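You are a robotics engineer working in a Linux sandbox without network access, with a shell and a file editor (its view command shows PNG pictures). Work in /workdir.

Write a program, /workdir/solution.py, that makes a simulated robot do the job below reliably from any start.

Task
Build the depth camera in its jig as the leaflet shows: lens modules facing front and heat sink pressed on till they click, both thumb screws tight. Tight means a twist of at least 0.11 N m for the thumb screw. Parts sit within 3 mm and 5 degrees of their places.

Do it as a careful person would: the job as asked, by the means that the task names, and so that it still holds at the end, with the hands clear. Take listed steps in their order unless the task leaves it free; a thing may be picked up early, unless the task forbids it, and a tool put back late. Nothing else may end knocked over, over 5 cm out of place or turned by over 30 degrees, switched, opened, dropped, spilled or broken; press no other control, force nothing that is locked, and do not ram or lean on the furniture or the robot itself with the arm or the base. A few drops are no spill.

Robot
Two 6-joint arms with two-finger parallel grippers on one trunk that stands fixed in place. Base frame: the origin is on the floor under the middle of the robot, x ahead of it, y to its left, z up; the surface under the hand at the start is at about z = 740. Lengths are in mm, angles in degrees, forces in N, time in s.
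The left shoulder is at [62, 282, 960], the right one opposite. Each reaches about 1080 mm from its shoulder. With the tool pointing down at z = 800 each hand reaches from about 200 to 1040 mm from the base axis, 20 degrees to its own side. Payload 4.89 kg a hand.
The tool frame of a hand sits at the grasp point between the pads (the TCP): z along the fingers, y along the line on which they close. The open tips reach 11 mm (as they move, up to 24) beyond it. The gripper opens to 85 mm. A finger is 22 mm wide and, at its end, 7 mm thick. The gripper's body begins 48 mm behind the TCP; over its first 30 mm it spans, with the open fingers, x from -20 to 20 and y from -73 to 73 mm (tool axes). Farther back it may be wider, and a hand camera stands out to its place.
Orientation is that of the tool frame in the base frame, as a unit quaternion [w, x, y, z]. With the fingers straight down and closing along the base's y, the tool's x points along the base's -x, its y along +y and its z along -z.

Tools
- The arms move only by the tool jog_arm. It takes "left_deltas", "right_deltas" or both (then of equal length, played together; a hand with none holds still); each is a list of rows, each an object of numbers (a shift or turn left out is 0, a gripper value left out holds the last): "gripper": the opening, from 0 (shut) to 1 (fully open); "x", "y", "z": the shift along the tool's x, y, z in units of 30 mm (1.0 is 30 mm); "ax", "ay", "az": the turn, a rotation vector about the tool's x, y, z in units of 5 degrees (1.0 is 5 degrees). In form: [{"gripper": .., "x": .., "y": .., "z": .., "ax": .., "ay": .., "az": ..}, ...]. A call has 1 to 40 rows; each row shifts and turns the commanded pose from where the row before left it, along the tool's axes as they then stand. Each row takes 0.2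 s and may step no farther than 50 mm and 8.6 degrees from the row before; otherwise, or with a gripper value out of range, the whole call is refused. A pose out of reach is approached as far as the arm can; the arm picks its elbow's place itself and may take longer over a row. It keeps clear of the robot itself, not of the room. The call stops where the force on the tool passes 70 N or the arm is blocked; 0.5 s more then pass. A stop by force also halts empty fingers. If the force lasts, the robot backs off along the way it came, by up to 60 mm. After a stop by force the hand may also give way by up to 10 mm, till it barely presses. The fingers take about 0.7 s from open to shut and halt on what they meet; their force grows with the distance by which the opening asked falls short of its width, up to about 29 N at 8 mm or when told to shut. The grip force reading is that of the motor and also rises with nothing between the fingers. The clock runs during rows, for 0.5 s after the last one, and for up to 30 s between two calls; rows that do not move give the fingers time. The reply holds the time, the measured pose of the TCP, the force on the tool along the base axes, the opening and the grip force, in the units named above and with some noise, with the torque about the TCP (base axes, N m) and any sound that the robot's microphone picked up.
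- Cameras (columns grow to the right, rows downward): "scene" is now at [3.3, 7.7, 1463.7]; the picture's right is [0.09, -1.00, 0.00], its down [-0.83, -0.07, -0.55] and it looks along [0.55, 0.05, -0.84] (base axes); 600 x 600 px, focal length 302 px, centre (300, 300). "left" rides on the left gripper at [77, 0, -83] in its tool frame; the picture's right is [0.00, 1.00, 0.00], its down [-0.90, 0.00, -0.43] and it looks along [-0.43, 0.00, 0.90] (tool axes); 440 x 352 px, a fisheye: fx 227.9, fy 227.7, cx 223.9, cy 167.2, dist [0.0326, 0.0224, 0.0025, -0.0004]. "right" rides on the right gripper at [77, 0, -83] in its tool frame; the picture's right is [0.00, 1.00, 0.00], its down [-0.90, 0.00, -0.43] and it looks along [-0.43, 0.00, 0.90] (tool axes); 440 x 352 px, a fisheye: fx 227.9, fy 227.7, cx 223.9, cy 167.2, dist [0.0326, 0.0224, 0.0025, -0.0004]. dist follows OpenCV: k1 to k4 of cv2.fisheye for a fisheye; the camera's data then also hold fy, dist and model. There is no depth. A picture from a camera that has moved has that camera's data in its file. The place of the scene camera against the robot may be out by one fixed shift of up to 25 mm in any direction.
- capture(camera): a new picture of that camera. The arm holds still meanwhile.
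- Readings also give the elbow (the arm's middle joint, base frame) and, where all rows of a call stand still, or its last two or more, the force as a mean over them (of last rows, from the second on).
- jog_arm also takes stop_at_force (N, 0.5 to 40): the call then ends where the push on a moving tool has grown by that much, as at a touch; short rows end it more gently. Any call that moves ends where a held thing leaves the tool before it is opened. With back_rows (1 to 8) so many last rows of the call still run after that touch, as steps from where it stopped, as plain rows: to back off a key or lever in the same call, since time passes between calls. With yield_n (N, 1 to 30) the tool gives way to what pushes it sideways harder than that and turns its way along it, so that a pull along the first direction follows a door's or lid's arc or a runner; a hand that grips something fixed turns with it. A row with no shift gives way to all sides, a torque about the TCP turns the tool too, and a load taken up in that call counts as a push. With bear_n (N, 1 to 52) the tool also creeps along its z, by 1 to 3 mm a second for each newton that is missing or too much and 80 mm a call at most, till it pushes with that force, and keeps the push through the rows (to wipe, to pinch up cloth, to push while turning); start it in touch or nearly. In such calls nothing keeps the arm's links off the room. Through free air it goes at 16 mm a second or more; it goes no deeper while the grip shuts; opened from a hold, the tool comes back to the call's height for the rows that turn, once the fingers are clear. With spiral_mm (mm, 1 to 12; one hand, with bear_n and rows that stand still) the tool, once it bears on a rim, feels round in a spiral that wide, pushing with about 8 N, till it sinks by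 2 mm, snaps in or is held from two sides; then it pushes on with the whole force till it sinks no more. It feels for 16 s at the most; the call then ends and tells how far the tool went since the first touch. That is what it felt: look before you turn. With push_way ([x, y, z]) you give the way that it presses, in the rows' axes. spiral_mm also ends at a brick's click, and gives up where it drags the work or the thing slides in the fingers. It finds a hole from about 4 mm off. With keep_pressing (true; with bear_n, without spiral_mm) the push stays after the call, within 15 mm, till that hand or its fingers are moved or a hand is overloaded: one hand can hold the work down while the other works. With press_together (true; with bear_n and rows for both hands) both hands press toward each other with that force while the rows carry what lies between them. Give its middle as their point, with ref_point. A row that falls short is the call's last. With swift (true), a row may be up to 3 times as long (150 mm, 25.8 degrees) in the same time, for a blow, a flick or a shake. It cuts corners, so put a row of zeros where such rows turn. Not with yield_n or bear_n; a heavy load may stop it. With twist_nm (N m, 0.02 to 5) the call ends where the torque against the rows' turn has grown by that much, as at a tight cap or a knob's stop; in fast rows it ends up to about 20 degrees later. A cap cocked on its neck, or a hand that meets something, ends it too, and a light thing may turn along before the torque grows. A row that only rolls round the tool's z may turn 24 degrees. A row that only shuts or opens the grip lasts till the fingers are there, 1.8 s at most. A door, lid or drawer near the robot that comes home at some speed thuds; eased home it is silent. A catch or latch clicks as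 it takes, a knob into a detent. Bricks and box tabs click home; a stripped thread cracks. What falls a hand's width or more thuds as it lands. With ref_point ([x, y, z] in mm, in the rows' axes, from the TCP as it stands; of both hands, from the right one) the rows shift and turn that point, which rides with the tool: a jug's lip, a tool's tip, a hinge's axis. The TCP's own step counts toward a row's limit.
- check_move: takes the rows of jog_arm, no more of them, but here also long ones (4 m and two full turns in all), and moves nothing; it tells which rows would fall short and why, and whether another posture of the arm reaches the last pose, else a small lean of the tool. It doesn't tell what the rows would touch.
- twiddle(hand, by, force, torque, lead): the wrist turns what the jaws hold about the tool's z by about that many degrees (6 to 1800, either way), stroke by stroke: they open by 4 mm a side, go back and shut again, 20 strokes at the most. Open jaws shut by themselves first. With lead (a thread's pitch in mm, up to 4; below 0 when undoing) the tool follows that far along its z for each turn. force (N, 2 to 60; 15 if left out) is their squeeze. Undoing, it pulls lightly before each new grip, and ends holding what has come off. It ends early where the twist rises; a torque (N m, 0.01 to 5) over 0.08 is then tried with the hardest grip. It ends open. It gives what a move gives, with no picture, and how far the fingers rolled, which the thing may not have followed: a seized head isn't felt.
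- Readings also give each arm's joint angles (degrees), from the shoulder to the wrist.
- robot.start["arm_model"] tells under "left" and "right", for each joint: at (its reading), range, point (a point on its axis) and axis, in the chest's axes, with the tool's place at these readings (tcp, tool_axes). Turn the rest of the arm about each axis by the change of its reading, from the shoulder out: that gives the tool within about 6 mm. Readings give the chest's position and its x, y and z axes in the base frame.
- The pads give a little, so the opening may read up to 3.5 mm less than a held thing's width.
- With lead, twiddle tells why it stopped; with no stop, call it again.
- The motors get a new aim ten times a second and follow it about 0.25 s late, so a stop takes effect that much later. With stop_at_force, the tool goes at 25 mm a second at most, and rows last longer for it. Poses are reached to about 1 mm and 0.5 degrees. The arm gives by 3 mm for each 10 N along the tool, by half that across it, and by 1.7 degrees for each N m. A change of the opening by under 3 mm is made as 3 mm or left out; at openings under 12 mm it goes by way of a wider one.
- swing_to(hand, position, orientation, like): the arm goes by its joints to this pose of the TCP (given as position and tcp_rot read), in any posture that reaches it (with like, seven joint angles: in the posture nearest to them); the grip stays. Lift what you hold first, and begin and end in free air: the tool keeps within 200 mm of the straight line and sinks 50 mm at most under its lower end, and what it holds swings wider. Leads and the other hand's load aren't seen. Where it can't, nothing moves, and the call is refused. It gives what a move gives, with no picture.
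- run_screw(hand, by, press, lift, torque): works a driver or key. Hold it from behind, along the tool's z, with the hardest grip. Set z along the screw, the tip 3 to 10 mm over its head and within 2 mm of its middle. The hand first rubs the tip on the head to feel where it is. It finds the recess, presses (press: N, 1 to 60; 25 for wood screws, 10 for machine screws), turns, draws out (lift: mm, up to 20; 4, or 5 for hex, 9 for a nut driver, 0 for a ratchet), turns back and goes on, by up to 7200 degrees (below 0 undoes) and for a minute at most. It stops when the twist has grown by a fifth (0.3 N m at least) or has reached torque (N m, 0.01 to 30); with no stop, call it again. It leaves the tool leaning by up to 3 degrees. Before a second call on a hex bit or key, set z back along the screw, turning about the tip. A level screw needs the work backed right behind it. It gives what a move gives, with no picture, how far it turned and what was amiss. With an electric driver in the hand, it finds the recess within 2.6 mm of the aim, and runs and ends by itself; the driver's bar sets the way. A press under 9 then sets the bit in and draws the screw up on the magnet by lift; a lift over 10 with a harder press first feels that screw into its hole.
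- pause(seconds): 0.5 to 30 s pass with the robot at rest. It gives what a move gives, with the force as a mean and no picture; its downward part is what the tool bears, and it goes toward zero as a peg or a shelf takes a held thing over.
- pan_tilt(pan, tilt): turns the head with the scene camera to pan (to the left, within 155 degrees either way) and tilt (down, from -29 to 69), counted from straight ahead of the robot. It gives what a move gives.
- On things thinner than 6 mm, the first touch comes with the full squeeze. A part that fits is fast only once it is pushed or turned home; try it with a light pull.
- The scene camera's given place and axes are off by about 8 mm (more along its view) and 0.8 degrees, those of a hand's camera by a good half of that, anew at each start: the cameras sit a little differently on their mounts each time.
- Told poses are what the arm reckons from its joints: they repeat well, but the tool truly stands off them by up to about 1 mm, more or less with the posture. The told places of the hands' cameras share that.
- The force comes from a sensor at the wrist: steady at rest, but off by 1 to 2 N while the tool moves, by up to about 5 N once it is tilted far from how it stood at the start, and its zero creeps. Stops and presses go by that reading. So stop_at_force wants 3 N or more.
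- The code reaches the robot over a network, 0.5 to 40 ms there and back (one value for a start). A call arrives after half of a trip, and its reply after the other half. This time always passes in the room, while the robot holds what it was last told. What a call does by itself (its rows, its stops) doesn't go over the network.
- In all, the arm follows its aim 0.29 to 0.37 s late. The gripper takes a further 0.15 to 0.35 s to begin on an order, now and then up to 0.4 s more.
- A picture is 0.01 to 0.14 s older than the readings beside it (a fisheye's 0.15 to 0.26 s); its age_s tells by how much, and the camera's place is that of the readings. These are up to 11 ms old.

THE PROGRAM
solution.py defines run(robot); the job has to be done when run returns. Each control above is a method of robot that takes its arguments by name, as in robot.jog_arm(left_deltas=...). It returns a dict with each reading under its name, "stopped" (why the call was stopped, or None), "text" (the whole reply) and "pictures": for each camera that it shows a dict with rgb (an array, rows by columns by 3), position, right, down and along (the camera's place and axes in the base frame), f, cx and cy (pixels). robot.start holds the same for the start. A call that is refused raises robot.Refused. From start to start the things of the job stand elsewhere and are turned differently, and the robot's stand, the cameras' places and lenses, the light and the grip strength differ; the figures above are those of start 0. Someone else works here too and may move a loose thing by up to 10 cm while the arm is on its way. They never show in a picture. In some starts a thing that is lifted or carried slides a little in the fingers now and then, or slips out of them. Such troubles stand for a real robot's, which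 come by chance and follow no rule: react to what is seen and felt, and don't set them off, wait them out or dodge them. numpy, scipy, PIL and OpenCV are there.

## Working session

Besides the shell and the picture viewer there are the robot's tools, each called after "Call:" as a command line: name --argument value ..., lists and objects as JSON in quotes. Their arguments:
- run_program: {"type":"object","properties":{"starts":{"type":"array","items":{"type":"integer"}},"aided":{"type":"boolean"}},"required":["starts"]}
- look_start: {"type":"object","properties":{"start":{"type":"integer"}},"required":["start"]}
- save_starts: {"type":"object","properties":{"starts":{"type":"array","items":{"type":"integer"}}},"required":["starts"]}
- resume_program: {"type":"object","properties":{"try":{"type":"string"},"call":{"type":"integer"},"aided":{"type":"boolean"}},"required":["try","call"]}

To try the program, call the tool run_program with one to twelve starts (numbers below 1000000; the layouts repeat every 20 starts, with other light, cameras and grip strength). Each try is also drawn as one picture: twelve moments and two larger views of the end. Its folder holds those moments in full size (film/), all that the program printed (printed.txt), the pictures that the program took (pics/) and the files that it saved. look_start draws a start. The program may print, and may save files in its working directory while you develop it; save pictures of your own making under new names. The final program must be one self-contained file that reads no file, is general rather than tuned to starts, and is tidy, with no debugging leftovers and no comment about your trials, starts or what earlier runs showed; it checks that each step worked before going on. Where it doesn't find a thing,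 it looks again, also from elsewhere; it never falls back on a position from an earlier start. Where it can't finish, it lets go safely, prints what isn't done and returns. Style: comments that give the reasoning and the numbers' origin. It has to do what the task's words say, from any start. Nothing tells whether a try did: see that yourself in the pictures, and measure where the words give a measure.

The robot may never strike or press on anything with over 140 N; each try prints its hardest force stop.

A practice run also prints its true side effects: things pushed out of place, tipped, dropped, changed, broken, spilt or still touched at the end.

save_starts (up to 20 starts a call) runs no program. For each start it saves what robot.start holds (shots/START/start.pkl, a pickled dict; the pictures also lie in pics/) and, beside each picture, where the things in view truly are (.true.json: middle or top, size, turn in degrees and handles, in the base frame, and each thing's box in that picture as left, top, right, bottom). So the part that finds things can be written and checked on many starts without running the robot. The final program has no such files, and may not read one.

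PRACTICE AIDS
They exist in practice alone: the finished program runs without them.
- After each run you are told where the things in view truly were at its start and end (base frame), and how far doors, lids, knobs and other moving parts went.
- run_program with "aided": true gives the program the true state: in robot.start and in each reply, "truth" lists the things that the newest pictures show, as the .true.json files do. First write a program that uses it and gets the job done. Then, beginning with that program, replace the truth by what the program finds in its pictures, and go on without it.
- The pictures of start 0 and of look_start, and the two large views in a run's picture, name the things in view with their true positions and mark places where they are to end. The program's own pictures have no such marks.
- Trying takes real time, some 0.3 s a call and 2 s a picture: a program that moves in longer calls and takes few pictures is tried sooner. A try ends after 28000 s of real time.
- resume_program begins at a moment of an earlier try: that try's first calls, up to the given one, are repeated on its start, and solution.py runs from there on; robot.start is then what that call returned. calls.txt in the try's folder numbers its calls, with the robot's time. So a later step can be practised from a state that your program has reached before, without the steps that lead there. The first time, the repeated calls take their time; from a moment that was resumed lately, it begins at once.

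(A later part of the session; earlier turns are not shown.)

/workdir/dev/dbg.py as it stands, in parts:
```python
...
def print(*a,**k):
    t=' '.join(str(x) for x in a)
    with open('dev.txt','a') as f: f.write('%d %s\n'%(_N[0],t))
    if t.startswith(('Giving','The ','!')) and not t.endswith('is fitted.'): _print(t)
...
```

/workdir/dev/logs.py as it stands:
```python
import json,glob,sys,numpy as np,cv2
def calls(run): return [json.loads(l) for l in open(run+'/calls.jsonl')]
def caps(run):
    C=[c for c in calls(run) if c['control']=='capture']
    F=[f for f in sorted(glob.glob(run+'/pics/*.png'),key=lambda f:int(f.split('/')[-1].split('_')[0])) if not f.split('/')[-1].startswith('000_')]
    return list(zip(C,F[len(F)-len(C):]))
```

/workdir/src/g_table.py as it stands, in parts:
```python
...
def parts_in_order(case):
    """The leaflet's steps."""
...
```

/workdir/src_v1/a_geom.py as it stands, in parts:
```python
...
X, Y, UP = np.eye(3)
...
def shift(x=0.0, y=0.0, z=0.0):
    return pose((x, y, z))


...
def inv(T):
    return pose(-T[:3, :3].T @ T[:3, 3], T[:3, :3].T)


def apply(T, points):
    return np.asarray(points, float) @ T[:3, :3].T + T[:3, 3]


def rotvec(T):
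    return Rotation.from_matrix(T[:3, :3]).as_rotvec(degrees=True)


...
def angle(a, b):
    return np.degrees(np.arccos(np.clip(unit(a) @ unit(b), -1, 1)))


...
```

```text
truly, at the end (base frame, mm): circuit board middle [493.0, 195.0, 755.0], turned 51.0 degrees; face plate middle [415.0, -259.0, 761.0], turned -88.0 degrees; camera cover middle [510.0, -225.0, 755.0], turned -52.0 degrees; lens module middle [452.0, 190.0, 755.0], turned 53.0 degrees; lens module middle [481.0, 305.0, 754.0], turned -107.0 degrees; lens module middle [461.0, 244.0, 754.0], turned -113.0 degrees; heat sink middle [560.0, 269.0, 754.0], turned 99.0 degrees; thumb screw middle [494.0, -361.0, 763.0], turned 92.0 degrees; thumb screw middle [541.0, -340.0, 756.0], turned -92.0 degrees; black lead middle [387.0, 505.0, 743.0]; black plug middle [480.0, 459.0, 746.0], turned -90.0 degrees; treat box left lid wing middle [399.0, -537.0, 741.0], turned to 0.0 degrees (shut 90.0, open 0.0); black plug middle [480.0, 551.0, 746.0], turned -90.0 degrees; treat box lid flap middle [510.0, -439.0, 741.0], turned to 0.0 degrees (shut 90.0, open 0.0); treat box lid middle [510.0, -540.0, 741.0], turned to 0.0 degrees (shut 90.0, open 0.0); green plug middle [480.0, 590.0, 746.0], turned -90.0 degrees
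truly, parts that move: treat box lid flap turns from 90 (shut) to 0 (open) degrees: 0 at the start, 0 to 0 on the way, 0 at the end; treat box lid turns from 90 (shut) to 0 (open) degrees: 0 at the start, 0 to 0 on the way, 0 at the end; treat box left lid wing turns from 90 (shut) to 0 (open) degrees: 0 at the start, 0 to 0 on the way, 0 at the end; treat box left back ear turns from 90 (shut) to 0 (open) degrees: 0 at the start, 0 to 0 on the way, 0 at the end; treat box back wall turns from 90 (shut) to 0 (open) degrees: -0 at the start, -0 to -0 on the way, -0 at the end; treat box right lid wing turns from 90 (shut) to 0 (open) degrees: 0 at the start, 0 to 0 on the way, 0 at the end; treat box right back ear turns from 90 (shut) to 0 (open) degrees: 0 at the start, 0 to 0 on the way, 0 at the end
The red lens module: it is 1.2 mm beside its seat, 2.7 mm above it and turned by 0 degrees.
The red lens module: it has slipped out of the fingers.
The red lens module: the left arm stopped: stopped in row 3 (left hand): the force on the tool changed by as much as was asked; the commanded pose now lies on the row's line, as far along as the tool got.
The red lens module: the red lens module is nowhere to be seen.
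Giving up: the red lens module could not be fitted. Not fitted: red lens module, yellow lens module, blue lens module, heat sink, face plate, cover, left thumb screw, right thumb screw.

start 44: the program ran to its end; ended at 945 s after 396 calls; force stops 0; side effects: none; picture: runs/016_start44/film.png
truly, at the start (base frame, mm): circuit board middle [750.0, 469.0, 751.0], turned -114.0 degrees; face plate middle [604.0, -177.0, 761.0], turned -96.0 degrees; camera cover middle [721.0, -138.0, 755.0], turned -80.0 degrees; lens module middle [601.0, 288.0, 754.0], turned -81.0 degrees; lens module middle [612.0, 388.0, 754.0], turned -97.0 degrees; lens module middle [605.0, 324.0, 754.0], turned -97.0 degrees; heat sink middle [733.0, 375.0, 754.0], turned -154.0 degrees; thumb screw middle [667.0, -289.0, 763.0], turned 84.0 degrees; thumb screw middle [731.0, -346.0, 754.0], turned 63.0 degrees; camera case middle [695.0, 30.0, 768.0], turned -90.0 degrees; parts pad middle [675.0, -214.0, 750.0], turned -96.0 degrees; black plug middle [630.0, 509.0, 746.0], turned -90.0 degrees; black lead middle [537.0, 555.0, 743.0]; black plug middle [630.0, 601.0, 746.0], turned -90.0 degrees; green plug middle [630.0, 640.0, 746.0], turned -90.0 degrees; parts pad middle [667.0, 316.0, 746.0], turned -97.0 degrees
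truly, at the end (base frame, mm): circuit board middle [687.0, 30.0, 766.0], turned -90.0 degrees; face plate middle [638.0, 29.0, 770.0], turned -90.0 degrees; camera cover middle [694.0, 30.0, 793.0], turned -89.0 degrees; lens module middle [657.0, 60.0, 770.0], turned -90.0 degrees; lens module middle [657.0, 30.0, 770.0], turned -90.0 degrees; lens module middle [658.0, 0.0, 770.0], turned -90.0 degrees; heat sink middle [714.0, 30.0, 770.0], turned -90.0 degrees; thumb screw middle [743.0, 70.0, 792.0], turned -131.0 degrees; thumb screw middle [743.0, -10.0, 792.0], turned -33.0 degrees; treat box left lid wing middle [549.0, -487.0, 741.0], turned to 0.0 degrees (shut 90.0, open 0.0); black lead middle [537.0, 555.0, 743.0]; treat box left back ear middle [540.0, -596.0, 741.0], turned to 0.0 degrees (shut 90.0, open 0.0); black plug middle [630.0, 509.0, 746.0], turned -90.0 degrees; black plug middle [630.0, 601.0, 746.0], turned -90.0 degrees; treat box lid middle [660.0, -490.0, 741.0], turned to 0.0 degrees (shut 90.0, open 0.0); treat box lid flap middle [660.0, -389.0, 741.0], turned to 0.0 degrees (shut 90.0, open 0.0)
truly, parts that move: treat box lid flap turns from 90 (shut) to 0 (open) degrees: 0 at the start, 0 to 0 on the way, 0 at the end; treat box lid turns from 90 (shut) to 0 (open) degrees: 0 at the start, 0 to 0 on the way, 0 at the end; treat box right lid wing turns from 90 (shut) to 0 (open) degrees: 0 at the start, 0 to 0 on the way, 0 at the end; treat box left lid wing turns from 90 (shut) to 0 (open) degrees: 0 at the start, 0 to 0 on the way, 0 at the end; treat box left back ear turns from 90 (shut) to 0 (open) degrees: 0 at the start, 0 to 0 on the way, 0 at the end; treat box left side turns from 90 (shut) to 0 (open) degrees: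 0 at the start, 0 to 0 on the way, 0 at the end; treat box back wall turns from 90 (shut) to 0 (open) degrees: -0 at the start, -0 to -0 on the way, -0 at the end; treat box right back ear turns from 90 (shut) to 0 (open) degrees: 0 at the start, 0 to 0 on the way, 0 at the end
The yellow lens module: the fingers shut to 0.0 mm, not to 21.6.

start 45: the program ran to its end; ended at 1233 s after 704 calls; force stops 0; side effects: none; picture: runs/016_start45/film.png
truly, at the start (base frame, mm): circuit board middle [414.0, 105.0, 753.0], turned -153.0 degrees; face plate middle [395.0, -147.0, 761.0], turned -89.0 degrees; camera cover middle [535.0, -94.0, 754.0], turned 170.0 degrees; lens module middle [393.0, 252.0, 749.0], turned 1.0 degrees; lens module middle [453.0, 437.0, 754.0], turned -108.0 degrees; lens module middle [428.0, 393.0, 754.0], turned -4.0 degrees; heat sink middle [551.0, 405.0, 754.0], turned -108.0 degrees; thumb screw middle [492.0, -208.0, 756.0], turned -165.0 degrees; thumb screw middle [532.0, -250.0, 763.0], turned 91.0 degrees; camera case middle [545.0, 80.0, 768.0], turned -90.0 degrees; parts pad middle [470.0, -176.0, 750.0], turned -89.0 degrees; camera leaflet middle [789.0, 163.0, 873.0], turned -97.0 degrees; black plug middle [480.0, 559.0, 746.0], turned -90.0 degrees; parts pad middle [492.0, 356.0, 746.0], turned -108.0 degrees; black plug middle [480.0, 651.0, 746.0], turned -90.0 degrees; treat box lid flap middle [510.0, -339.0, 741.0], turned to 0.0 degrees (shut 90.0, open 0.0)
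truly, at the end (base frame, mm): face plate middle [489.0, 79.0, 770.0], turned -90.0 degrees; camera cover middle [545.0, 80.0, 793.0], turned -89.0 degrees; thumb screw middle [593.0, 120.0, 792.0], turned -127.0 degrees; treat box left lid wing middle [399.0, -437.0, 741.0], turned to 0.0 degrees (shut 90.0, open 0.0); treat box left back ear middle [390.0, -546.0, 741.0], turned to 0.0 degrees (shut 90.0, open 0.0); black plug middle [480.0, 559.0, 746.0], turned -90.0 degrees; treat box lid middle [510.0, -440.0, 741.0], turned to 0.0 degrees (shut 90.0, open 0.0); treat box back wall middle [510.0, -546.0, 741.0], turned to -0.0 degrees (shut 90.0, open 0.0); black lead middle [387.0, 605.0, 743.0]; parts pad middle [492.0, 356.0, 746.0], turned -108.0 degrees; treat box lid flap middle [510.0, -339.0, 741.0], turned to 0.0 degrees (shut 90.0, open 0.0); black plug middle [480.0, 651.0, 746.0], turned -90.0 degrees; treat box left side middle [389.0, -657.0, 741.0], turned to 0.0 degrees (shut 90.0, open 0.0); treat box middle [510.0, -657.0, 741.0], turned 0.0 degrees; treat box right lid wing middle [621.0, -437.0, 741.0], turned to 0.0 degrees (shut 90.0, open 0.0); green plug middle [480.0, 690.0, 746.0], turned -90.0 degrees
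truly, parts that move: treat box lid flap turns from 90 (shut) to 0 (open) degrees: 0 at the start, 0 to 0 on the way, 0 at the end; treat box lid turns from 90 (shut) to 0 (open) degrees: 0 at the start, 0 to 0 on the way, 0 at the end; treat box right lid wing turns from 90 (shut) to 0 (open) degrees: 0 at the start, 0 to 0 on the way, 0 at the end; treat box left lid wing turns from 90 (shut) to 0 (open) degrees: 0 at the start, 0 to 0 on the way, 0 at the end; treat box left back ear turns from 90 (shut) to 0 (open) degrees: 0 at the start, 0 to 0 on the way, 0 at the end; treat box back wall turns from 90 (shut) to 0 (open) degrees: -0 at the start, -0 to -0 on the way, -0 at the end; treat box left side turns from 90 (shut) to 0 (open) degrees: 0 at the start, 0 to 0 on the way, 0 at the end; treat box right back ear turns from 90 (shut) to 0 (open) degrees: 0 at the start, 0 to 0 on the way, 0 at the end
The circuit board: the left arm stopped: stopped in row 5 (left hand): the held thing left the tool; the commanded pose is now the measured one.
The cover: it does not go into its seat.
The right thumb screw: the right arm stopped: stopped in row 11 (right hand): the held thing left the tool; the commanded pose is now the measured one.
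The right thumb screw: the right arm stopped: stopped in row 4 (right hand): the held thing left the tool; the commanded pose is now the measured one.
The right thumb screw: the right thumb screw is nowhere to be seen.
Giving up: the right thumb screw could not be fitted. Not fitted: right thumb screw.

start 46: the program ran to its end; ended at 892 s after 406 calls; force stops 0; side effects: none; picture: runs/016_start46/film.png
truly, at the start (base frame, mm): circuit board middle [459.0, 175.0, 753.0], turned -63.0 degrees; face plate middle [451.0, -81.0, 761.0], turned -95.0 degrees; camera cover middle [606.0, -52.0, 754.0], turned -19.0 degrees; lens module middle [510.0, 325.0, 754.0], turned -95.0 degrees; lens module middle [521.0, 455.0, 754.0], turned -95.0 degrees; lens module middle [515.0, 390.0, 754.0], turned -95.0 degrees; heat sink middle [623.0, 446.0, 754.0], turned -95.0 degrees; thumb screw middle [517.0, -192.0, 763.0], turned 85.0 degrees; thumb screw middle [576.0, -197.0, 763.0], turned 85.0 degrees; parts pad middle [523.0, -117.0, 750.0], turned -95.0 degrees; camera case middle [595.0, 130.0, 768.0], turned -90.0 degrees; black plug middle [530.0, 609.0, 746.0], turned -90.0 degrees; parts pad middle [578.0, 385.0, 746.0], turned -95.0 degrees; black lead middle [437.0, 655.0, 743.0]; camera leaflet middle [824.0, 98.0, 873.0], turned -93.0 degrees; black plug middle [530.0, 701.0, 746.0], turned -90.0 degrees
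truly, at the end (base frame, mm): circuit board middle [587.0, 130.0, 766.0], turned -90.0 degrees; face plate middle [538.0, 131.0, 770.0], turned -90.0 degrees; camera cover middle [595.0, 130.0, 793.0], turned -90.0 degrees; lens module middle [557.0, 160.0, 770.0], turned -90.0 degrees; lens module middle [557.0, 130.0, 770.0], turned -90.0 degrees; lens module middle [557.0, 100.0, 770.0], turned -90.0 degrees; heat sink middle [614.0, 130.0, 770.0], turned -90.0 degrees; thumb screw middle [643.0, 90.0, 792.0], turned -146.0 degrees; thumb screw middle [643.0, 170.0, 792.0], turned -143.0 degrees; treat box left back ear middle [440.0, -496.0, 741.0], turned to 0.0 degrees (shut 90.0, open 0.0); treat box left lid wing middle [449.0, -387.0, 741.0], turned to 0.0 degrees (shut 90.0, open 0.0); treat box left side middle [439.0, -607.0, 741.0], turned to 0.0 degrees (shut 90.0, open 0.0); treat box back wall middle [560.0, -496.0, 741.0], turned to -0.0 degrees (shut 90.0, open 0.0); treat box lid middle [560.0, -390.0, 741.0], turned to 0.0 degrees (shut 90.0, open 0.0); black plug middle [530.0, 609.0, 746.0], turned -90.0 degrees; black lead middle [437.0, 655.0, 743.0]
truly, parts that move: treat box lid flap turns from 90 (shut) to 0 (open) degrees: 0 at the start, 0 to 0 on the way, 0 at the end; treat box lid turns from 90 (shut) to 0 (open) degrees: 0 at the start, 0 to 0 on the way, 0 at the end; treat box right lid wing turns from 90 (shut) to 0 (open) degrees: 0 at the start, 0 to 0 on the way, 0 at the end; treat box left back ear turns from 90 (shut) to 0 (open) degrees: 0 at the start, 0 to 0 on the way, 0 at the end; treat box left lid wing turns from 90 (shut) to 0 (open) degrees: 0 at the start, 0 to 0 on the way, 0 at the end; treat box left side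 turns from 90 (shut) to 0 (open) degrees: 0 at the start, 0 to 0 on the way, 0 at the end; treat box back wall turns from 90 (shut) to 0 (open) degrees: -0 at the start, -0 to -0 on the way, -0 at the end
The face plate: it does not go into its seat.

start 47: the program ran to its end; ended at 986 s after 469 calls; force stops 0; side effects: none; picture: runs/016_start47/film.png
truly, at the start (base frame, mm): circuit board middle [521.0, 80.0, 748.0], turned -52.0 degrees; face plate middle [621.0, -153.0, 761.0], turned -93.0 degrees; camera cover middle [724.0, -159.0, 755.0], turned -93.0 degrees; lens module middle [616.0, 242.0, 754.0], turned -52.0 degrees; lens module middle [535.0, 344.0, 754.0], turned -52.0 degrees; lens module middle [576.0, 293.0, 754.0], turned -52.0 degrees; heat sink middle [616.0, 408.0, 754.0], turned -52.0 degrees; thumb screw middle [711.0, -256.0, 756.0], turned 10.0 degrees; thumb screw middle [750.0, -266.0, 763.0], turned 87.0 degrees; parts pad middle [625.0, 332.0, 746.0], turned -52.0 degrees; parts pad middle [694.0, -187.0, 750.0], turned -93.0 degrees; camera case middle [695.0, 80.0, 768.0], turned -90.0 degrees; black plug middle [630.0, 559.0, 746.0], turned -90.0 degrees; treat box lid flap middle [660.0, -339.0, 741.0], turned to 0.0 degrees (shut 90.0, open 0.0); black lead middle [537.0, 605.0, 743.0]; black plug middle [630.0, 651.0, 746.0], turned -90.0 degrees
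truly, at the end (base frame, mm): circuit board middle [687.0, 79.0, 766.0], turned -90.0 degrees; face plate middle [639.0, 79.0, 770.0], turned -90.0 degrees; camera cover middle [695.0, 79.0, 793.0], turned -90.0 degrees; lens module middle [658.0, 109.0, 770.0], turned -90.0 degrees; lens module middle [658.0, 79.0, 770.0], turned -90.0 degrees; lens module middle [658.0, 49.0, 770.0], turned -90.0 degrees; heat sink middle [714.0, 79.0, 770.0], turned -90.0 degrees; thumb screw middle [743.0, 120.0, 792.0], turned 37.0 degrees; thumb screw middle [743.0, 40.0, 792.0], turned -127.0 degrees; treat box left lid wing middle [549.0, -437.0, 741.0], turned to 0.0 degrees (shut 90.0, open 0.0); treat box left back ear middle [540.0, -546.0, 741.0], turned to 0.0 degrees (shut 90.0, open 0.0); black lead middle [537.0, 605.0, 743.0]; treat box left side middle [539.0, -657.0, 741.0], turned to 0.0 degrees (shut 90.0, open 0.0); black plug middle [630.0, 559.0, 746.0], turned -90.0 degrees; treat box lid middle [660.0, -440.0, 741.0], turned to 0.0 degrees (shut 90.0, open 0.0); treat box back wall middle [660.0, -546.0, 741.0], turned to -0.0 degrees (shut 90.0, open 0.0)
truly, parts that move: treat box lid flap turns from 90 (shut) to 0 (open) degrees: 0 at the start, 0 to 0 on the way, 0 at the end; treat box lid turns from 90 (shut) to 0 (open) degrees: 0 at the start, 0 to 0 on the way, 0 at the end; treat box right lid wing turns from 90 (shut) to 0 (open) degrees: 0 at the start, 0 to 0 on the way, 0 at the end; treat box left lid wing turns from 90 (shut) to 0 (open) degrees: 0 at the start, 0 to 0 on the way, 0 at the end; treat box left back ear turns from 90 (shut) to 0 (open) degrees: 0 at the start, 0 to 0 on the way, 0 at the end; treat box left side turns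 from 90 (shut) to 0 (open) degrees: 0 at the start, 0 to 0 on the way, 0 at the end; treat box back wall turns from 90 (shut) to 0 (open) degrees: -0 at the start, -0 to -0 on the way, -0 at the end; treat box right back ear turns from 90 (shut) to 0 (open) degrees: 0 at the start, 0 to 0 on the way, 0 at the end
The blue lens module: the left arm stopped: stopped in row 8 (left hand): the held thing left the tool; the commanded pose is now the measured one.
The left thumb screw: the right arm stopped: stopped in row 4 (right hand): the held thing left the tool; the commanded pose is now the measured one.
The left thumb screw: the right arm stopped: stopped in row 17 (right hand): the held thing left the tool; the commanded pose is now the measured one.

start 48: the program ran to its end; ended at 807 s after 327 calls; force stops 0; side effects: none; picture: runs/016_start48/film.png
truly, at the start (base frame, mm): circuit board middle [720.0, 305.0, 755.0], turned -26.0 degrees; face plate middle [489.0, -107.0, 761.0], turned -78.0 degrees; camera cover middle [639.0, -58.0, 755.0], turned 166.0 degrees; lens module middle [564.0, 217.0, 752.0], turned -2.0 degrees; lens module middle [556.0, 485.0, 754.0], turned -92.0 degrees; lens module middle [555.0, 420.0, 754.0], turned -92.0 degrees; heat sink middle [659.0, 482.0, 754.0], turned -92.0 degrees; thumb screw middle [583.0, -195.0, 763.0], turned 102.0 degrees; thumb screw middle [642.0, -183.0, 763.0], turned 102.0 degrees; parts pad middle [568.0, -122.0, 750.0], turned -78.0 degrees; parts pad middle [617.0, 418.0, 746.0], turned -92.0 degrees; camera case middle [645.0, 130.0, 768.0], turned -90.0 degrees; black plug middle [579.0, 609.0, 746.0], turned -90.0 degrees; camera leaflet middle [897.0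, 85.0, 873.0], turned -93.0 degrees; treat box lid flap middle [610.0, -289.0, 741.0], turned to 0.0 degrees (shut 90.0, open 0.0); black lead middle [487.0, 655.0, 743.0]
truly, at the end (base frame, mm): circuit board middle [637.0, 129.0, 766.0], turned -90.0 degrees; face plate middle [588.0, 129.0, 770.0], turned -90.0 degrees; camera cover middle [645.0, 130.0, 793.0], turned -90.0 degrees; lens module middle [607.0, 159.0, 770.0], turned -90.0 degrees; lens module middle [607.0, 129.0, 770.0], turned -90.0 degrees; lens module middle [607.0, 99.0, 770.0], turned -89.0 degrees; heat sink middle [664.0, 130.0, 770.0], turned -90.0 degrees; thumb screw middle [692.0, 170.0, 792.0], turned -125.0 degrees; thumb screw middle [693.0, 90.0, 792.0], turned -135.0 degrees; treat box left back ear middle [490.0, -496.0, 741.0], turned to 0.0 degrees (shut 90.0, open 0.0); treat box left lid wing middle [500.0, -387.0, 741.0], turned to 0.0 degrees (shut 90.0, open 0.0); treat box left side middle [490.0, -607.0, 741.0], turned to 0.0 degrees (shut 90.0, open 0.0); black lead middle [487.0, 655.0, 743.0]; treat box back wall middle [610.0, -496.0, 741.0], turned to -0.0 degrees (shut 90.0, open 0.0); black plug middle [579.0, 609.0, 746.0], turned -90.0 degrees; parts pad middle [617.0, 418.0, 746.0], turned -92.0 degrees
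truly, parts that move: treat box lid flap turns from 90 (shut) to 0 (open) degrees: 0 at the start, 0 to 0 on the way, 0 at the end; treat box lid turns from 90 (shut) to 0 (open) degrees: 0 at the start, 0 to 0 on the way, 0 at the end; treat box right lid wing turns from 90 (shut) to 0 (open) degrees: 0 at the start, 0 to 0 on the way, 0 at the end; treat box left lid wing turns from 90 (shut) to 0 (open) degrees: 0 at the start, 0 to 0 on the way, 0 at the end; treat box left back ear turns from 90 (shut) to 0 (open) degrees: 0 at the start, 0 to 0 on the way, 0 at the end; treat box left side turns from 90 (shut) to 0 (open) degrees: 0 at the start, 0 to 0 on the way, 0 at the end; treat box back wall turns from 90 (shut) to 0 (open) degrees: -0 at the start, -0 to -0 on the way, -0 at the end

start 49: the program ran to its end; ended at 1529 s after 716 calls; force stops 0; side effects: none; picture: runs/016_start49/film.png
truly, at the start (base frame, mm): circuit board middle [708.0, 425.0, 751.0], turned 89.0 degrees; face plate middle [555.0, -186.0, 761.0], turned -94.0 degrees; camera cover middle [701.0, -187.0, 755.0], turned 153.0 degrees; lens module middle [607.0, 129.0, 749.0], turned 175.0 degrees; lens module middle [597.0, 339.0, 754.0], turned -87.0 degrees; lens module middle [600.0, 274.0, 754.0], turned -87.0 degrees; heat sink middle [699.0, 344.0, 754.0], turned -87.0 degrees; thumb screw middle [640.0, -275.0, 754.0], turned -33.0 degrees; thumb screw middle [683.0, -299.0, 763.0], turned 86.0 degrees; black plug middle [680.0, 509.0, 746.0], turned -90.0 degrees; parts pad middle [628.0, -221.0, 750.0], turned -94.0 degrees; parts pad middle [663.0, 277.0, 746.0], turned -87.0 degrees; black lead middle [587.0, 555.0, 743.0]; camera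 case middle [745.0, 30.0, 768.0], turned -90.0 degrees; black plug middle [680.0, 601.0, 746.0], turned -90.0 degrees; green plug middle [680.0, 640.0, 746.0], turned -90.0 degrees
truly, at the end (base frame, mm): circuit board middle [737.0, 30.0, 766.0], turned -89.0 degrees; face plate middle [688.0, 29.0, 770.0], turned -90.0 degrees; camera cover middle [745.0, 30.0, 793.0], turned -90.0 degrees; lens module middle [707.0, 60.0, 770.0], turned -89.0 degrees; lens module middle [708.0, 30.0, 770.0], turned -88.0 degrees; lens module middle [708.0, 0.0, 770.0], turned -89.0 degrees; heat sink middle [764.0, 30.0, 770.0], turned -90.0 degrees; thumb screw middle [793.0, 70.0, 792.0], turned -120.0 degrees; treat box left lid wing middle [599.0, -487.0, 741.0], turned to 0.0 degrees (shut 90.0, open 0.0); black lead middle [587.0, 555.0, 743.0]; treat box left back ear middle [590.0, -596.0, 741.0], turned to 0.0 degrees (shut 90.0, open 0.0); black plug middle [680.0, 509.0, 746.0], turned -90.0 degrees; treat box left side middle [589.0, -707.0, 741.0], turned to 0.0 degrees (shut 90.0, open 0.0); black plug middle [680.0, 601.0, 746.0], turned -90.0 degrees; treat box lid middle [710.0, -490.0, 741.0], turned to 0.0 degrees (shut 90.0, open 0.0); green plug middle [680.0, 640.0, 746.0], turned -90.0 degrees
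truly, parts that move: treat box lid flap turns from 90 (shut) to 0 (open) degrees: 0 at the start, 0 to 0 on the way, 0 at the end; treat box lid turns from 90 (shut) to 0 (open) degrees: 0 at the start, 0 to 0 on the way, 0 at the end; treat box right lid wing turns from 90 (shut) to 0 (open) degrees: 0 at the start, 0 to 0 on the way, 0 at the end; treat box left lid wing turns from 90 (shut) to 0 (open) degrees: 0 at the start, 0 to 0 on the way, 0 at the end; treat box left back ear turns from 90 (shut) to 0 (open) degrees: 0 at the start, 0 to 0 on the way, 0 at the end; treat box left side turns from 90 (shut) to 0 (open) degrees: 0 at the start, 0 to 0 on the way, 0 at the end; treat box back wall turns from 90 (shut) to 0 (open) degrees: -0 at the start, -0 to -0 on the way, -0 at the end
The circuit board: the left arm stopped: stopped in row 10 (left hand): the force on the tool changed by as much as was asked; the commanded pose now lies on the row's line, as far along as the tool got.
The red lens module: it is no longer where it was.
The red lens module: the left arm stopped: stopped in row 7 (left hand): the held thing left the tool; the commanded pose is now the measured one.
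The yellow lens module: it does not go into its seat.
The right thumb screw: it does not go into its seat.
The right thumb screw: it does not go into its seat.

start 50: the program ran to its end; ended at 810 s after 330 calls; force stops 0; side effects: none; picture: runs/016_start50/film.png
truly, at the start (base frame, mm): circuit board middle [557.0, 337.0, 751.0], turned -68.0 degrees; face plate middle [601.0, -259.0, 761.0], turned -89.0 degrees; camera cover middle [747.0, -242.0, 755.0], turned 10.0 degrees; lens module middle [657.0, 164.0, 754.0], turned -156.0 degrees; lens module middle [631.0, 286.0, 754.0], turned -103.0 degrees; lens module middle [653.0, 209.0, 754.0], turned 139.0 degrees; heat sink middle [716.0, 319.0, 754.0], turned -70.0 degrees; thumb screw middle [678.0, -362.0, 763.0], turned 91.0 degrees; thumb screw middle [738.0, -361.0, 763.0], turned 91.0 degrees; parts pad middle [676.0, -287.0, 750.0], turned -89.0 degrees; treat box lid flap middle [710.0, -439.0, 741.0], turned to 0.0 degrees (shut 90.0, open 0.0); camera case middle [745.0, -20.0, 768.0], turned -90.0 degrees; parts pad middle [701.0, 244.0, 746.0], turned -70.0 degrees; treat box left lid wing middle [599.0, -537.0, 741.0], turned to 0.0 degrees (shut 90.0, open 0.0); treat box lid middle [710.0, -540.0, 741.0], turned to 0.0 degrees (shut 90.0, open 0.0); black plug middle [680.0, 459.0, 746.0], turned -90.0 degrees
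truly, at the end (base frame, mm): circuit board middle [738.0, -20.0, 766.0], turned -90.0 degrees; face plate middle [689.0, -21.0, 770.0], turned -89.0 degrees; camera cover middle [745.0, -20.0, 793.0], turned -90.0 degrees; lens module middle [708.0, 10.0, 770.0], turned -90.0 degrees; lens module middle [708.0, -20.0, 770.0], turned -91.0 degrees; lens module middle [708.0, -50.0, 770.0], turned -89.0 degrees; heat sink middle [765.0, -20.0, 770.0], turned -90.0 degrees; thumb screw middle [793.0, -60.0, 792.0], turned -141.0 degrees; black lead middle [587.0, 505.0, 743.0]; treat box left lid wing middle [599.0, -537.0, 741.0], turned to 0.0 degrees (shut 90.0, open 0.0); treat box left back ear middle [590.0, -646.0, 741.0], turned to 0.0 degrees (shut 90.0, open 0.0); black plug middle [680.0, 459.0, 746.0], turned -90.0 degrees; black plug middle [680.0, 551.0, 746.0], turned -90.0 degrees; green plug middle [680.0, 590.0, 746.0], turned -90.0 degrees; treat box lid flap middle [710.0, -439.0, 741.0], turned to 0.0 degrees (shut 90.0, open 0.0); treat box lid middle [710.0, -540.0, 741.0], turned to 0.0 degrees (shut 90.0, open 0.0)
truly, parts that move: treat box lid flap turns from 90 (shut) to 0 (open) degrees: 0 at the start, 0 to 0 on the way, 0 at the end; treat box left lid wing turns from 90 (shut) to 0 (open) degrees: 0 at the start, 0 to 0 on the way, 0 at the end; treat box lid turns from 90 (shut) to 0 (open) degrees: 0 at the start, 0 to 0 on the way, 0 at the end; treat box right lid wing turns from 90 (shut) to 0 (open) degrees: 0 at the start, 0 to 0 on the way, 0 at the end; treat box left back ear turns from 90 (shut) to 0 (open) degrees: 0 at the start, 0 to 0 on the way, 0 at the end; treat box back wall turns from 90 (shut) to 0 (open) degrees: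 -0 at the start, -0 to -0 on the way, -0 at the end; treat box right back ear turns from 90 (shut) to 0 (open) degrees: 0 at the start, 0 to 0 on the way, 0 at the end

start 51: the program ran to its end; ended at 1112 s after 515 calls; force stops 0; side effects: none; picture: runs/016_start51/film.png
truly, at the start (base frame, mm): circuit board middle [762.0, 361.0, 751.0], turned 170.0 degrees; face plate middle [529.0, -174.0, 761.0], turned -98.0 degrees; camera cover middle [688.0, -126.0, 754.0], turned 83.0 degrees; lens module middle [563.0, 148.0, 749.0], turned -94.0 degrees; lens module middle [571.0, 383.0, 754.0], turned -96.0 degrees; lens module middle [564.0, 318.0, 754.0], turned -96.0 degrees; heat sink middle [673.0, 373.0, 754.0], turned -96.0 degrees; thumb screw middle [588.0, -288.0, 763.0], turned 82.0 degrees; thumb screw middle [630.0, -289.0, 756.0], turned -155.0 degrees; parts pad middle [599.0, -214.0, 750.0], turned -98.0 degrees; camera case middle [645.0, 30.0, 768.0], turned -90.0 degrees; parts pad middle [627.0, 312.0, 746.0], turned -96.0 degrees; black plug middle [580.0, 509.0, 746.0], turned -90.0 degrees; camera leaflet middle [903.0, -6.0, 873.0], turned -91.0 degrees; treat box lid flap middle [610.0, -389.0, 741.0], turned to 0.0 degrees (shut 90.0, open 0.0); black plug middle [580.0, 601.0, 746.0], turned -90.0 degrees
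truly, at the end (base frame, mm): circuit board middle [638.0, 30.0, 766.0], turned -89.0 degrees; face plate middle [589.0, 29.0, 770.0], turned -90.0 degrees; camera cover middle [644.0, 30.0, 793.0], turned -90.0 degrees; lens module middle [608.0, 60.0, 770.0], turned -90.0 degrees; lens module middle [608.0, 30.0, 770.0], turned -89.0 degrees; lens module middle [608.0, 0.0, 770.0], turned -89.0 degrees; heat sink middle [665.0, 30.0, 770.0], turned -89.0 degrees; thumb screw middle [693.0, -10.0, 792.0], turned -141.0 degrees; thumb screw middle [693.0, 70.0, 792.0], turned 17.0 degrees; treat box left lid wing middle [499.0, -487.0, 741.0], turned to 0.0 degrees (shut 90.0, open 0.0); black lead middle [487.0, 555.0, 743.0]; treat box left back ear middle [490.0, -596.0, 741.0], turned to 0.0 degrees (shut 90.0, open 0.0); black plug middle [580.0, 509.0, 746.0], turned -90.0 degrees; treat box lid middle [610.0, -490.0, 741.0], turned to 0.0 degrees (shut 90.0, open 0.0); black plug middle [580.0, 601.0, 746.0], turned -90.0 degrees; treat box lid flap middle [610.0, -389.0, 741.0], turned to 0.0 degrees (shut 90.0, open 0.0)
truly, parts that move: treat box lid flap turns from 90 (shut) to 0 (open) degrees: 0 at the start, 0 to 0 on the way, 0 at the end; treat box lid turns from 90 (shut) to 0 (open) degrees: 0 at the start, 0 to 0 on the way, 0 at the end; treat box right lid wing turns from 90 (shut) to 0 (open) degrees: 0 at the start, 0 to 0 on the way, 0 at the end; treat box left lid wing turns from 90 (shut) to 0 (open) degrees: 0 at the start, 0 to 0 on the way, 0 at the end; treat box left back ear turns from 90 (shut) to 0 (open) degrees: 0 at the start, 0 to 0 on the way, 0 at the end; treat box back wall turns from 90 (shut) to 0 (open) degrees: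 -0 at the start, -0 to -0 on the way, -0 at the end
The blue lens module: the left arm stopped: stopped in row 15 (left hand): the held thing left the tool; the commanded pose is now the measured one.
The blue lens module: it is no longer where it was.
The blue lens module: the left arm stopped: stopped in row 21 (left hand): the held thing left the tool; the commanded pose is now the measured one.
The blue lens module: the left arm stopped: stopped in row 6 (left hand): the held thing left the tool; the commanded pose is now the measured one.
The cover: the right arm stopped: stopped in row 6 (right hand): the force on the tool changed by as much as was asked; the commanded pose now lies on the row's line, as far along as the tool got.
```

```bash
cd /workdir
cat > dev/s1.py <<'E'
exec(open('/workdir/dev/data.py').read())
NAME={'circuit':'circuit board','lens':'lens module','sink':'heat sink','plate':'face plate','cover':'camera cover','screw':'thumb screw'}
for run in sorted(glob.glob('runs/%s_*'%sys.argv[1])):
    C=calls(run); t0=None
    for k,c in enumerate(C):
        s=c['side']
        if c['stack'][1:3]==['grip','take_hold']: t0=c['clock']; p0=np.array(c[s+'_position']); gap=c[s+'_finger_gap']; ff=c[s+'_finger_force']
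        if c.get('stopped') and 'left the tool' in c['stopped']:
            p=np.array(c[s+'_position'])
            print(run[-2:],k+1,'gap',gap,'F',ff,'dt %.1f'%(c['clock']-t0),'d',(p-p0).round(),'z',p[2],c['stack'][2:4],c['args'],c['stopped'][11:17],'now',c[s+'_finger_gap'],c.get('heard'))
E
python3 dev/s1.py 016 | cut -c1-220
cat > dev/s2.py <<'E'
exec(open('/workdir/dev/data.py').read())
P={p.name:p for p in parts_in_order(None)}
TRUE={Board:'circuit board',Lens:'lens module',Sink:'heat sink',Plate:'face plate',Cover:'camera cover',Screw:'thumb screw'}
OFF={Board:(0,0,8),Lens:(0,-2.5,9.5),Sink:(0,0,9),Plate:(0,0,15.75),Cover:(0,0,3),Screw:(0,0,2.1)}
for run in sorted(glob.glob('runs/%s_*'%sys.argv[1])):
    C=calls(run); last=None
    for n in map(json.loads,open(run+'/notes.jsonl')):
        if n['kind']!='in_hand': continue
        c=C[n['call']-1]; p=P[n['part']]; tool=np.array(n['tool']); H=np.array(n['held'])
        exp=apply(tool@H,OFF[type(p)]); tr=[t for t in c['truth'] if t['name']==TRUE[type(p)] and np.linalg.norm(exp-t['centre'])<25]
        if not tr: print(run[-2:],n['call'],p.name,'no truth'); continue
        t=min(tr,key=lambda t:np.linalg.norm(exp-t['centre'])); d=(t['centre']-exp)@tool[:3,:3]
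        ab=shift(z=20); L=inv(ab)@np.array(n['loose'])@inv(H)@ab
        row=(run[-2:],p.name,d.round(),t['tilt'])
        if np.abs(d).max()>1.7 or abs(t['tilt']-angle((tool@H)[:3,2],UP))>1.6 or abs(L[0,3])>1.3 or abs(rotvec(L)[1])>2:
            if str(row)!=last: print(run[-2:],n['call'],p.name[:12],'true d(tool)',d.round(1),'tilt',t['tilt'],'exp %.0f'%angle((tool@H)[:3,2],UP),'| loose x %.1f swivel %.1f'%(L[0,3],rotvec(L)[1]))
            last=str(row)
E
python3 dev/s2.py 016 | cut -c1-200 | head -70
```

```text
40 212 gap 4.0 F 37.8 dt 3.2 d [20. 50. 52.] z 845.4 ['travel', 'carry'] {'right_deltas': 11} row 4  now 0.0 None
42 444 gap 4.0 F 33.4 dt 82.0 d [ 0. -1. 43.] z 840.1 ['travel', 'carry'] {'right_deltas': 10} row 9  now 0.0 None
42 504 gap 4.0 F 34.4 dt 41.8 d [ 40. 158.  29.] z 826.5 ['insert', 'attempt'] {'right_deltas': 29, 'stop_at_force': 3.5} row 13 now 0.0 None
42 635 gap 0.0 F 27.4 dt 0.0 d [0. 0. 0.] z 836.1 ['take_hold', 'attempt'] {'right_deltas': 1} row 1  now 0.0 None
42 651 gap 0.0 F 30.4 dt 0.0 d [0. 0. 0.] z 808.8 ['take_hold', 'attempt'] {'right_deltas': 1} row 1  now 0.0 None
45 44 gap 12.1 F 34.8 dt 3.2 d [40. -7. 55.] z 830.9 ['travel', 'carry'] {'left_deltas': 13} row 5  now 0.0 None
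45 493 gap 17.7 F 34.5 dt 4.2 d [17. 87. 75.] z 850.0 ['travel', 'carry'] {'right_deltas': 27} row 11 now 0.0 None
45 527 gap 17.7 F 34.9 dt 20.9 d [-10. 141.  67.] z 838.3 ['travel', 'carry'] {'right_deltas': 5} row 4  now 0.0 None
47 142 gap 21.5 F 30.7 dt 3.8 d [  54. -162.   51.] z 825.9 ['travel', 'carry'] {'left_deltas': 13} row 8  now 0.0 None
47 293 gap 18.0 F 31.2 dt 3.0 d [ 3. 36. 66.] z 847.6 ['travel', 'carry'] {'right_deltas': 15} row 4  now 0.0 None
47 315 gap 18.0 F 30.8 dt 5.6 d [ 12. 248.  80.] z 855.9 ['travel', 'carry'] {'right_deltas': 25} row 17 now 0.0 None
49 160 gap 21.6 F 28.5 dt 3.8 d [ 58. -14.  56.] z 826.1 ['travel', 'carry'] {'left_deltas': 17} row 7  now 0.0 None
51 142 gap 21.5 F 42.1 dt 5.1 d [  43. -318.   44.] z 818.7 ['travel', 'carry'] {'left_deltas': 15} row 15 now 0.0 None
51 177 gap 21.5 F 42.2 dt 6.5 d [-55. 357.  36.] z 823.5 ['travel', 'carry'] {'left_deltas': 26} row 21 now 0.0 None
51 220 gap 21.5 F 41.5 dt 3.2 d [   9. -116.   51.] z 825.5 ['travel', 'carry'] {'left_deltas': 17} row 6  now 0.0 None
40 143 blue lens mo true d(tool) [ 1.7  0.7 -0.6] tilt 0 exp 0 | loose x 0.8 swivel 3.1
41 191 heat sink true d(tool) [-1.  -0.3 -0.2] tilt 0 exp 0 | loose x -2.5 swivel 0.7
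41 226 face plate true d(tool) [1.  1.3 0. ] tilt 2 exp 0 | loose x -0.3 swivel -0.7
41 231 face plate true d(tool) [ 0.7  0.7 -0.1] tilt 2 exp 0 | loose x -0.2 swivel -0.6
41 296 left thumb s true d(tool) [1.6 0.1 1. ] tilt 0 exp 0 | loose x 1.1 swivel 4.2
41 301 left thumb s true d(tool) [1.2 0.1 1.2] tilt 0 exp 0 | loose x 1.1 swivel 4.2
41 306 left thumb s true d(tool) [ 1.1 -0.5  1.2] tilt 0 exp 0 | loose x 1.2 swivel 4.4
41 353 right thumb  true d(tool) [ 0.7  0.  -0. ] tilt 1 exp 0 | loose x -0.3 swivel -5.1
42 223 face plate true d(tool) [1.  0.1 3.1] tilt 2 exp 0 | loose x 4.8 swivel -2.9
42 228 face plate true d(tool) [ 1.  -0.1  2.5] tilt 2 exp 0 | loose x 4.9 swivel -2.9
42 233 face plate true d(tool) [ 0.8 -0.   2.5] tilt 2 exp 0 | loose x 5.0 swivel -3.0
42 243 face plate true d(tool) [ 0.5 -0.4  2.5] tilt 1 exp 0 | loose x 5.1 swivel -2.9
42 248 face plate true d(tool) [ 1.1 -0.2  3.3] tilt 1 exp 0 | loose x -1.2 swivel 4.1
42 253 face plate true d(tool) [1.  0.4 2.7] tilt 1 exp 0 | loose x 5.0 swivel -2.9
42 258 face plate true d(tool) [ 0.7 -0.4  2.9] tilt 1 exp 0 | loose x 5.0 swivel -3.1
42 273 face plate true d(tool) [1.6 0.1 3.3] tilt 1 exp 0 | loose x -0.9 swivel 2.1
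42 278 face plate true d(tool) [ 0.7 -0.1  2.3] tilt 1 exp 0 | loose x -1.2 swivel 4.1
42 283 face plate true d(tool) [ 0.5 -0.4  3.4] tilt 1 exp 0 | loose x -0.3 swivel 3.4
42 304 face plate true d(tool) [ 0.2 -0.4  3.4] tilt 3 exp 0 | loose x 4.7 swivel -2.8
42 309 face plate true d(tool) [ 1.  -0.6  3. ] tilt 3 exp 0 | loose x -2.7 swivel -5.2
42 314 face plate true d(tool) [0.1 0.  2.6] tilt 3 exp 0 | loose x 4.5 swivel -2.6
42 319 face plate true d(tool) [ 0.1 -0.8  2.4] tilt 3 exp 0 | loose x -0.1 swivel 3.2
42 324 face plate true d(tool) [ 0.9 -0.6  2.9] tilt 3 exp 0 | loose x -0.3 swivel 3.3
42 329 face plate true d(tool) [ 1.  -0.5  3.2] tilt 3 exp 0 | loose x 4.8 swivel -2.7
42 334 face plate true d(tool) [1.  0.1 2.7] tilt 3 exp 0 | loose x -0.3 swivel 3.7
42 339 face plate true d(tool) [0.5 0.  3.2] tilt 2 exp 0 | loose x 4.9 swivel -0.9
42 344 face plate true d(tool) [ 0.3 -0.5  3.4] tilt 2 exp 0 | loose x -1.4 swivel 4.5
42 349 face plate true d(tool) [0.2 0.1 3.6] tilt 2 exp 0 | loose x 4.8 swivel -2.0
42 354 face plate true d(tool) [-0.  -0.3  2.7] tilt 2 exp 0 | loose x -0.9 swivel 2.9
42 359 face plate true d(tool) [ 0.5 -0.3  3.5] tilt 2 exp 0 | loose x 4.6 swivel -2.6
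42 385 face plate true d(tool) [ 0.4 -0.7  3.8] tilt 3 exp 0 | loose x 5.1 swivel -2.3
42 395 face plate true d(tool) [ 0.3 -0.4  3.7] tilt 2 exp 1 | loose x 5.1 swivel -2.5
42 400 face plate true d(tool) [ 0.7 -0.2  3.6] tilt 2 exp 0 | loose x 5.0 swivel -2.5
42 410 face plate true d(tool) [ 0.5 -0.3  3.1] tilt 2 exp 0 | loose x 5.0 swivel -2.3
42 415 face plate true d(tool) [ 0.5 -0.3  3.9] tilt 2 exp 0 | loose x 4.9 swivel -2.3
42 420 face plate true d(tool) [ 1.  -0.6  3.3] tilt 2 exp 0 | loose x 1.9 swivel 8.2
42 425 face plate true d(tool) [0.7 0.2 3.4] tilt 2 exp 0 | loose x 3.8 swivel -0.8
42 430 face plate true d(tool) [ 0.7 -0.4  3.7] tilt 2 exp 0 | loose x -2.6 swivel -5.5
42 440 face plate true d(tool) [0.8 0.1 3.8] tilt 1 exp 0 | loose x -0.8 swivel 1.7
42 477 face plate true d(tool) [ 3.1 -0.3  2.5] tilt 3 exp 0 | loose x 6.3 swivel 1.7
42 482 face plate true d(tool) [ 2.2 -0.3  2.7] tilt 3 exp 0 | loose x 2.9 swivel 6.9
42 487 face plate true d(tool) [ 3.1 -0.3  3.2] tilt 2 exp 0 | loose x 6.5 swivel -2.4
42 492 face plate true d(tool) [ 3.  -0.1  3.2] tilt 3 exp 0 | loose x 2.8 swivel 7.1
42 497 face plate true d(tool) [ 3.1 -0.7  3.4] tilt 2 exp 0 | loose x -1.7 swivel 6.9
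42 502 face plate true d(tool) [3.  0.1 3.4] tilt 2 exp 0 | loose x 8.3 swivel -4.4
42 507 face plate no truth
42 512 face plate no truth
42 517 face plate no truth
42 522 face plate no truth
42 527 face plate no truth
42 532 face plate no truth
42 557 face plate true d(tool) [0.7 0.1 2.8] tilt 2 exp 0 | loose x -1.5 swivel 4.7
42 562 face plate true d(tool) [ 0.8 -0.   3.5] tilt 2 exp 0 | loose x 4.7 swivel -2.6
42 572 face plate true d(tool) [0.3 0.3 3.5] tilt 1 exp 0 | loose x 5.1 swivel -3.0
42 577 face plate true d(tool) [ 0.9 -0.4  2.7] tilt 1 exp 0 | loose x 4.0 swivel -0.9
42 592 face plate true d(tool) [0.5 0.3 3. ] tilt 1 exp 0 | loose x 3.3 swivel -0.4
42 597 face plate true d(tool) [0.1 0.5 3.4] tilt 1 exp 0 | loose x 5.0 swivel -2.8
42 602 face plate true d(tool) [0.7 0.2 2.6] tilt 1 exp 0 | loose x -1.3 swivel 4.3
42 612 face plate true d(tool) [0.4 0.3 3.2] tilt 1 exp 0 | loose x -1.4 swivel 4.3
42 617 face plate true d(tool) [ 1.  -0.1  2.9] tilt 1 exp 0 | loose x -0.8 swivel 1.9
43 45 circuit boar true d(tool) [-0.5  0.   1.1] tilt 1 exp 0 | loose x -1.5 swivel 0.3
43 50 circuit boar true d(tool) [-0.5  1.1  0. ] tilt 1 exp 0 | loose x -1.6 swivel 0.4
43 55 circuit boar true d(tool) [-0.   0.8  0.2] tilt 1 exp 0 | loose x -1.6 swivel 0.4
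43 60 circuit boar true d(tool) [-0.4  0.8  0.7] tilt 1 exp 0 | loose x -1.6 swivel 0.4
43 90 red lens mod true d(tool) [-0.6  1.3  1.9] tilt 1 exp 0 | loose x -0.1 swivel 1.6
43 95 red lens mod true d(tool) [0.2 1.3 2.5] tilt 1 exp 0 | loose x -0.1 swivel 1.4
43 100 red lens mod true d(tool) [0.3 0.9 1.7] tilt 1 exp 0 | loose x -0.1 swivel 1.5
43 110 red lens mod true d(tool) [-0.6  1.6  2.6] tilt 1 exp 0 | loose x -0.1 swivel 1.4
43 115 red lens mod true d(tool) [-0.8  1.5  2.5] tilt 1 exp 0 | loose x -0.1 swivel 1.4
43 125 red lens mod true d(tool) [-0.7  1.6  2.5] tilt 1 exp 0 | loose x -0.1 swivel 1.3
```

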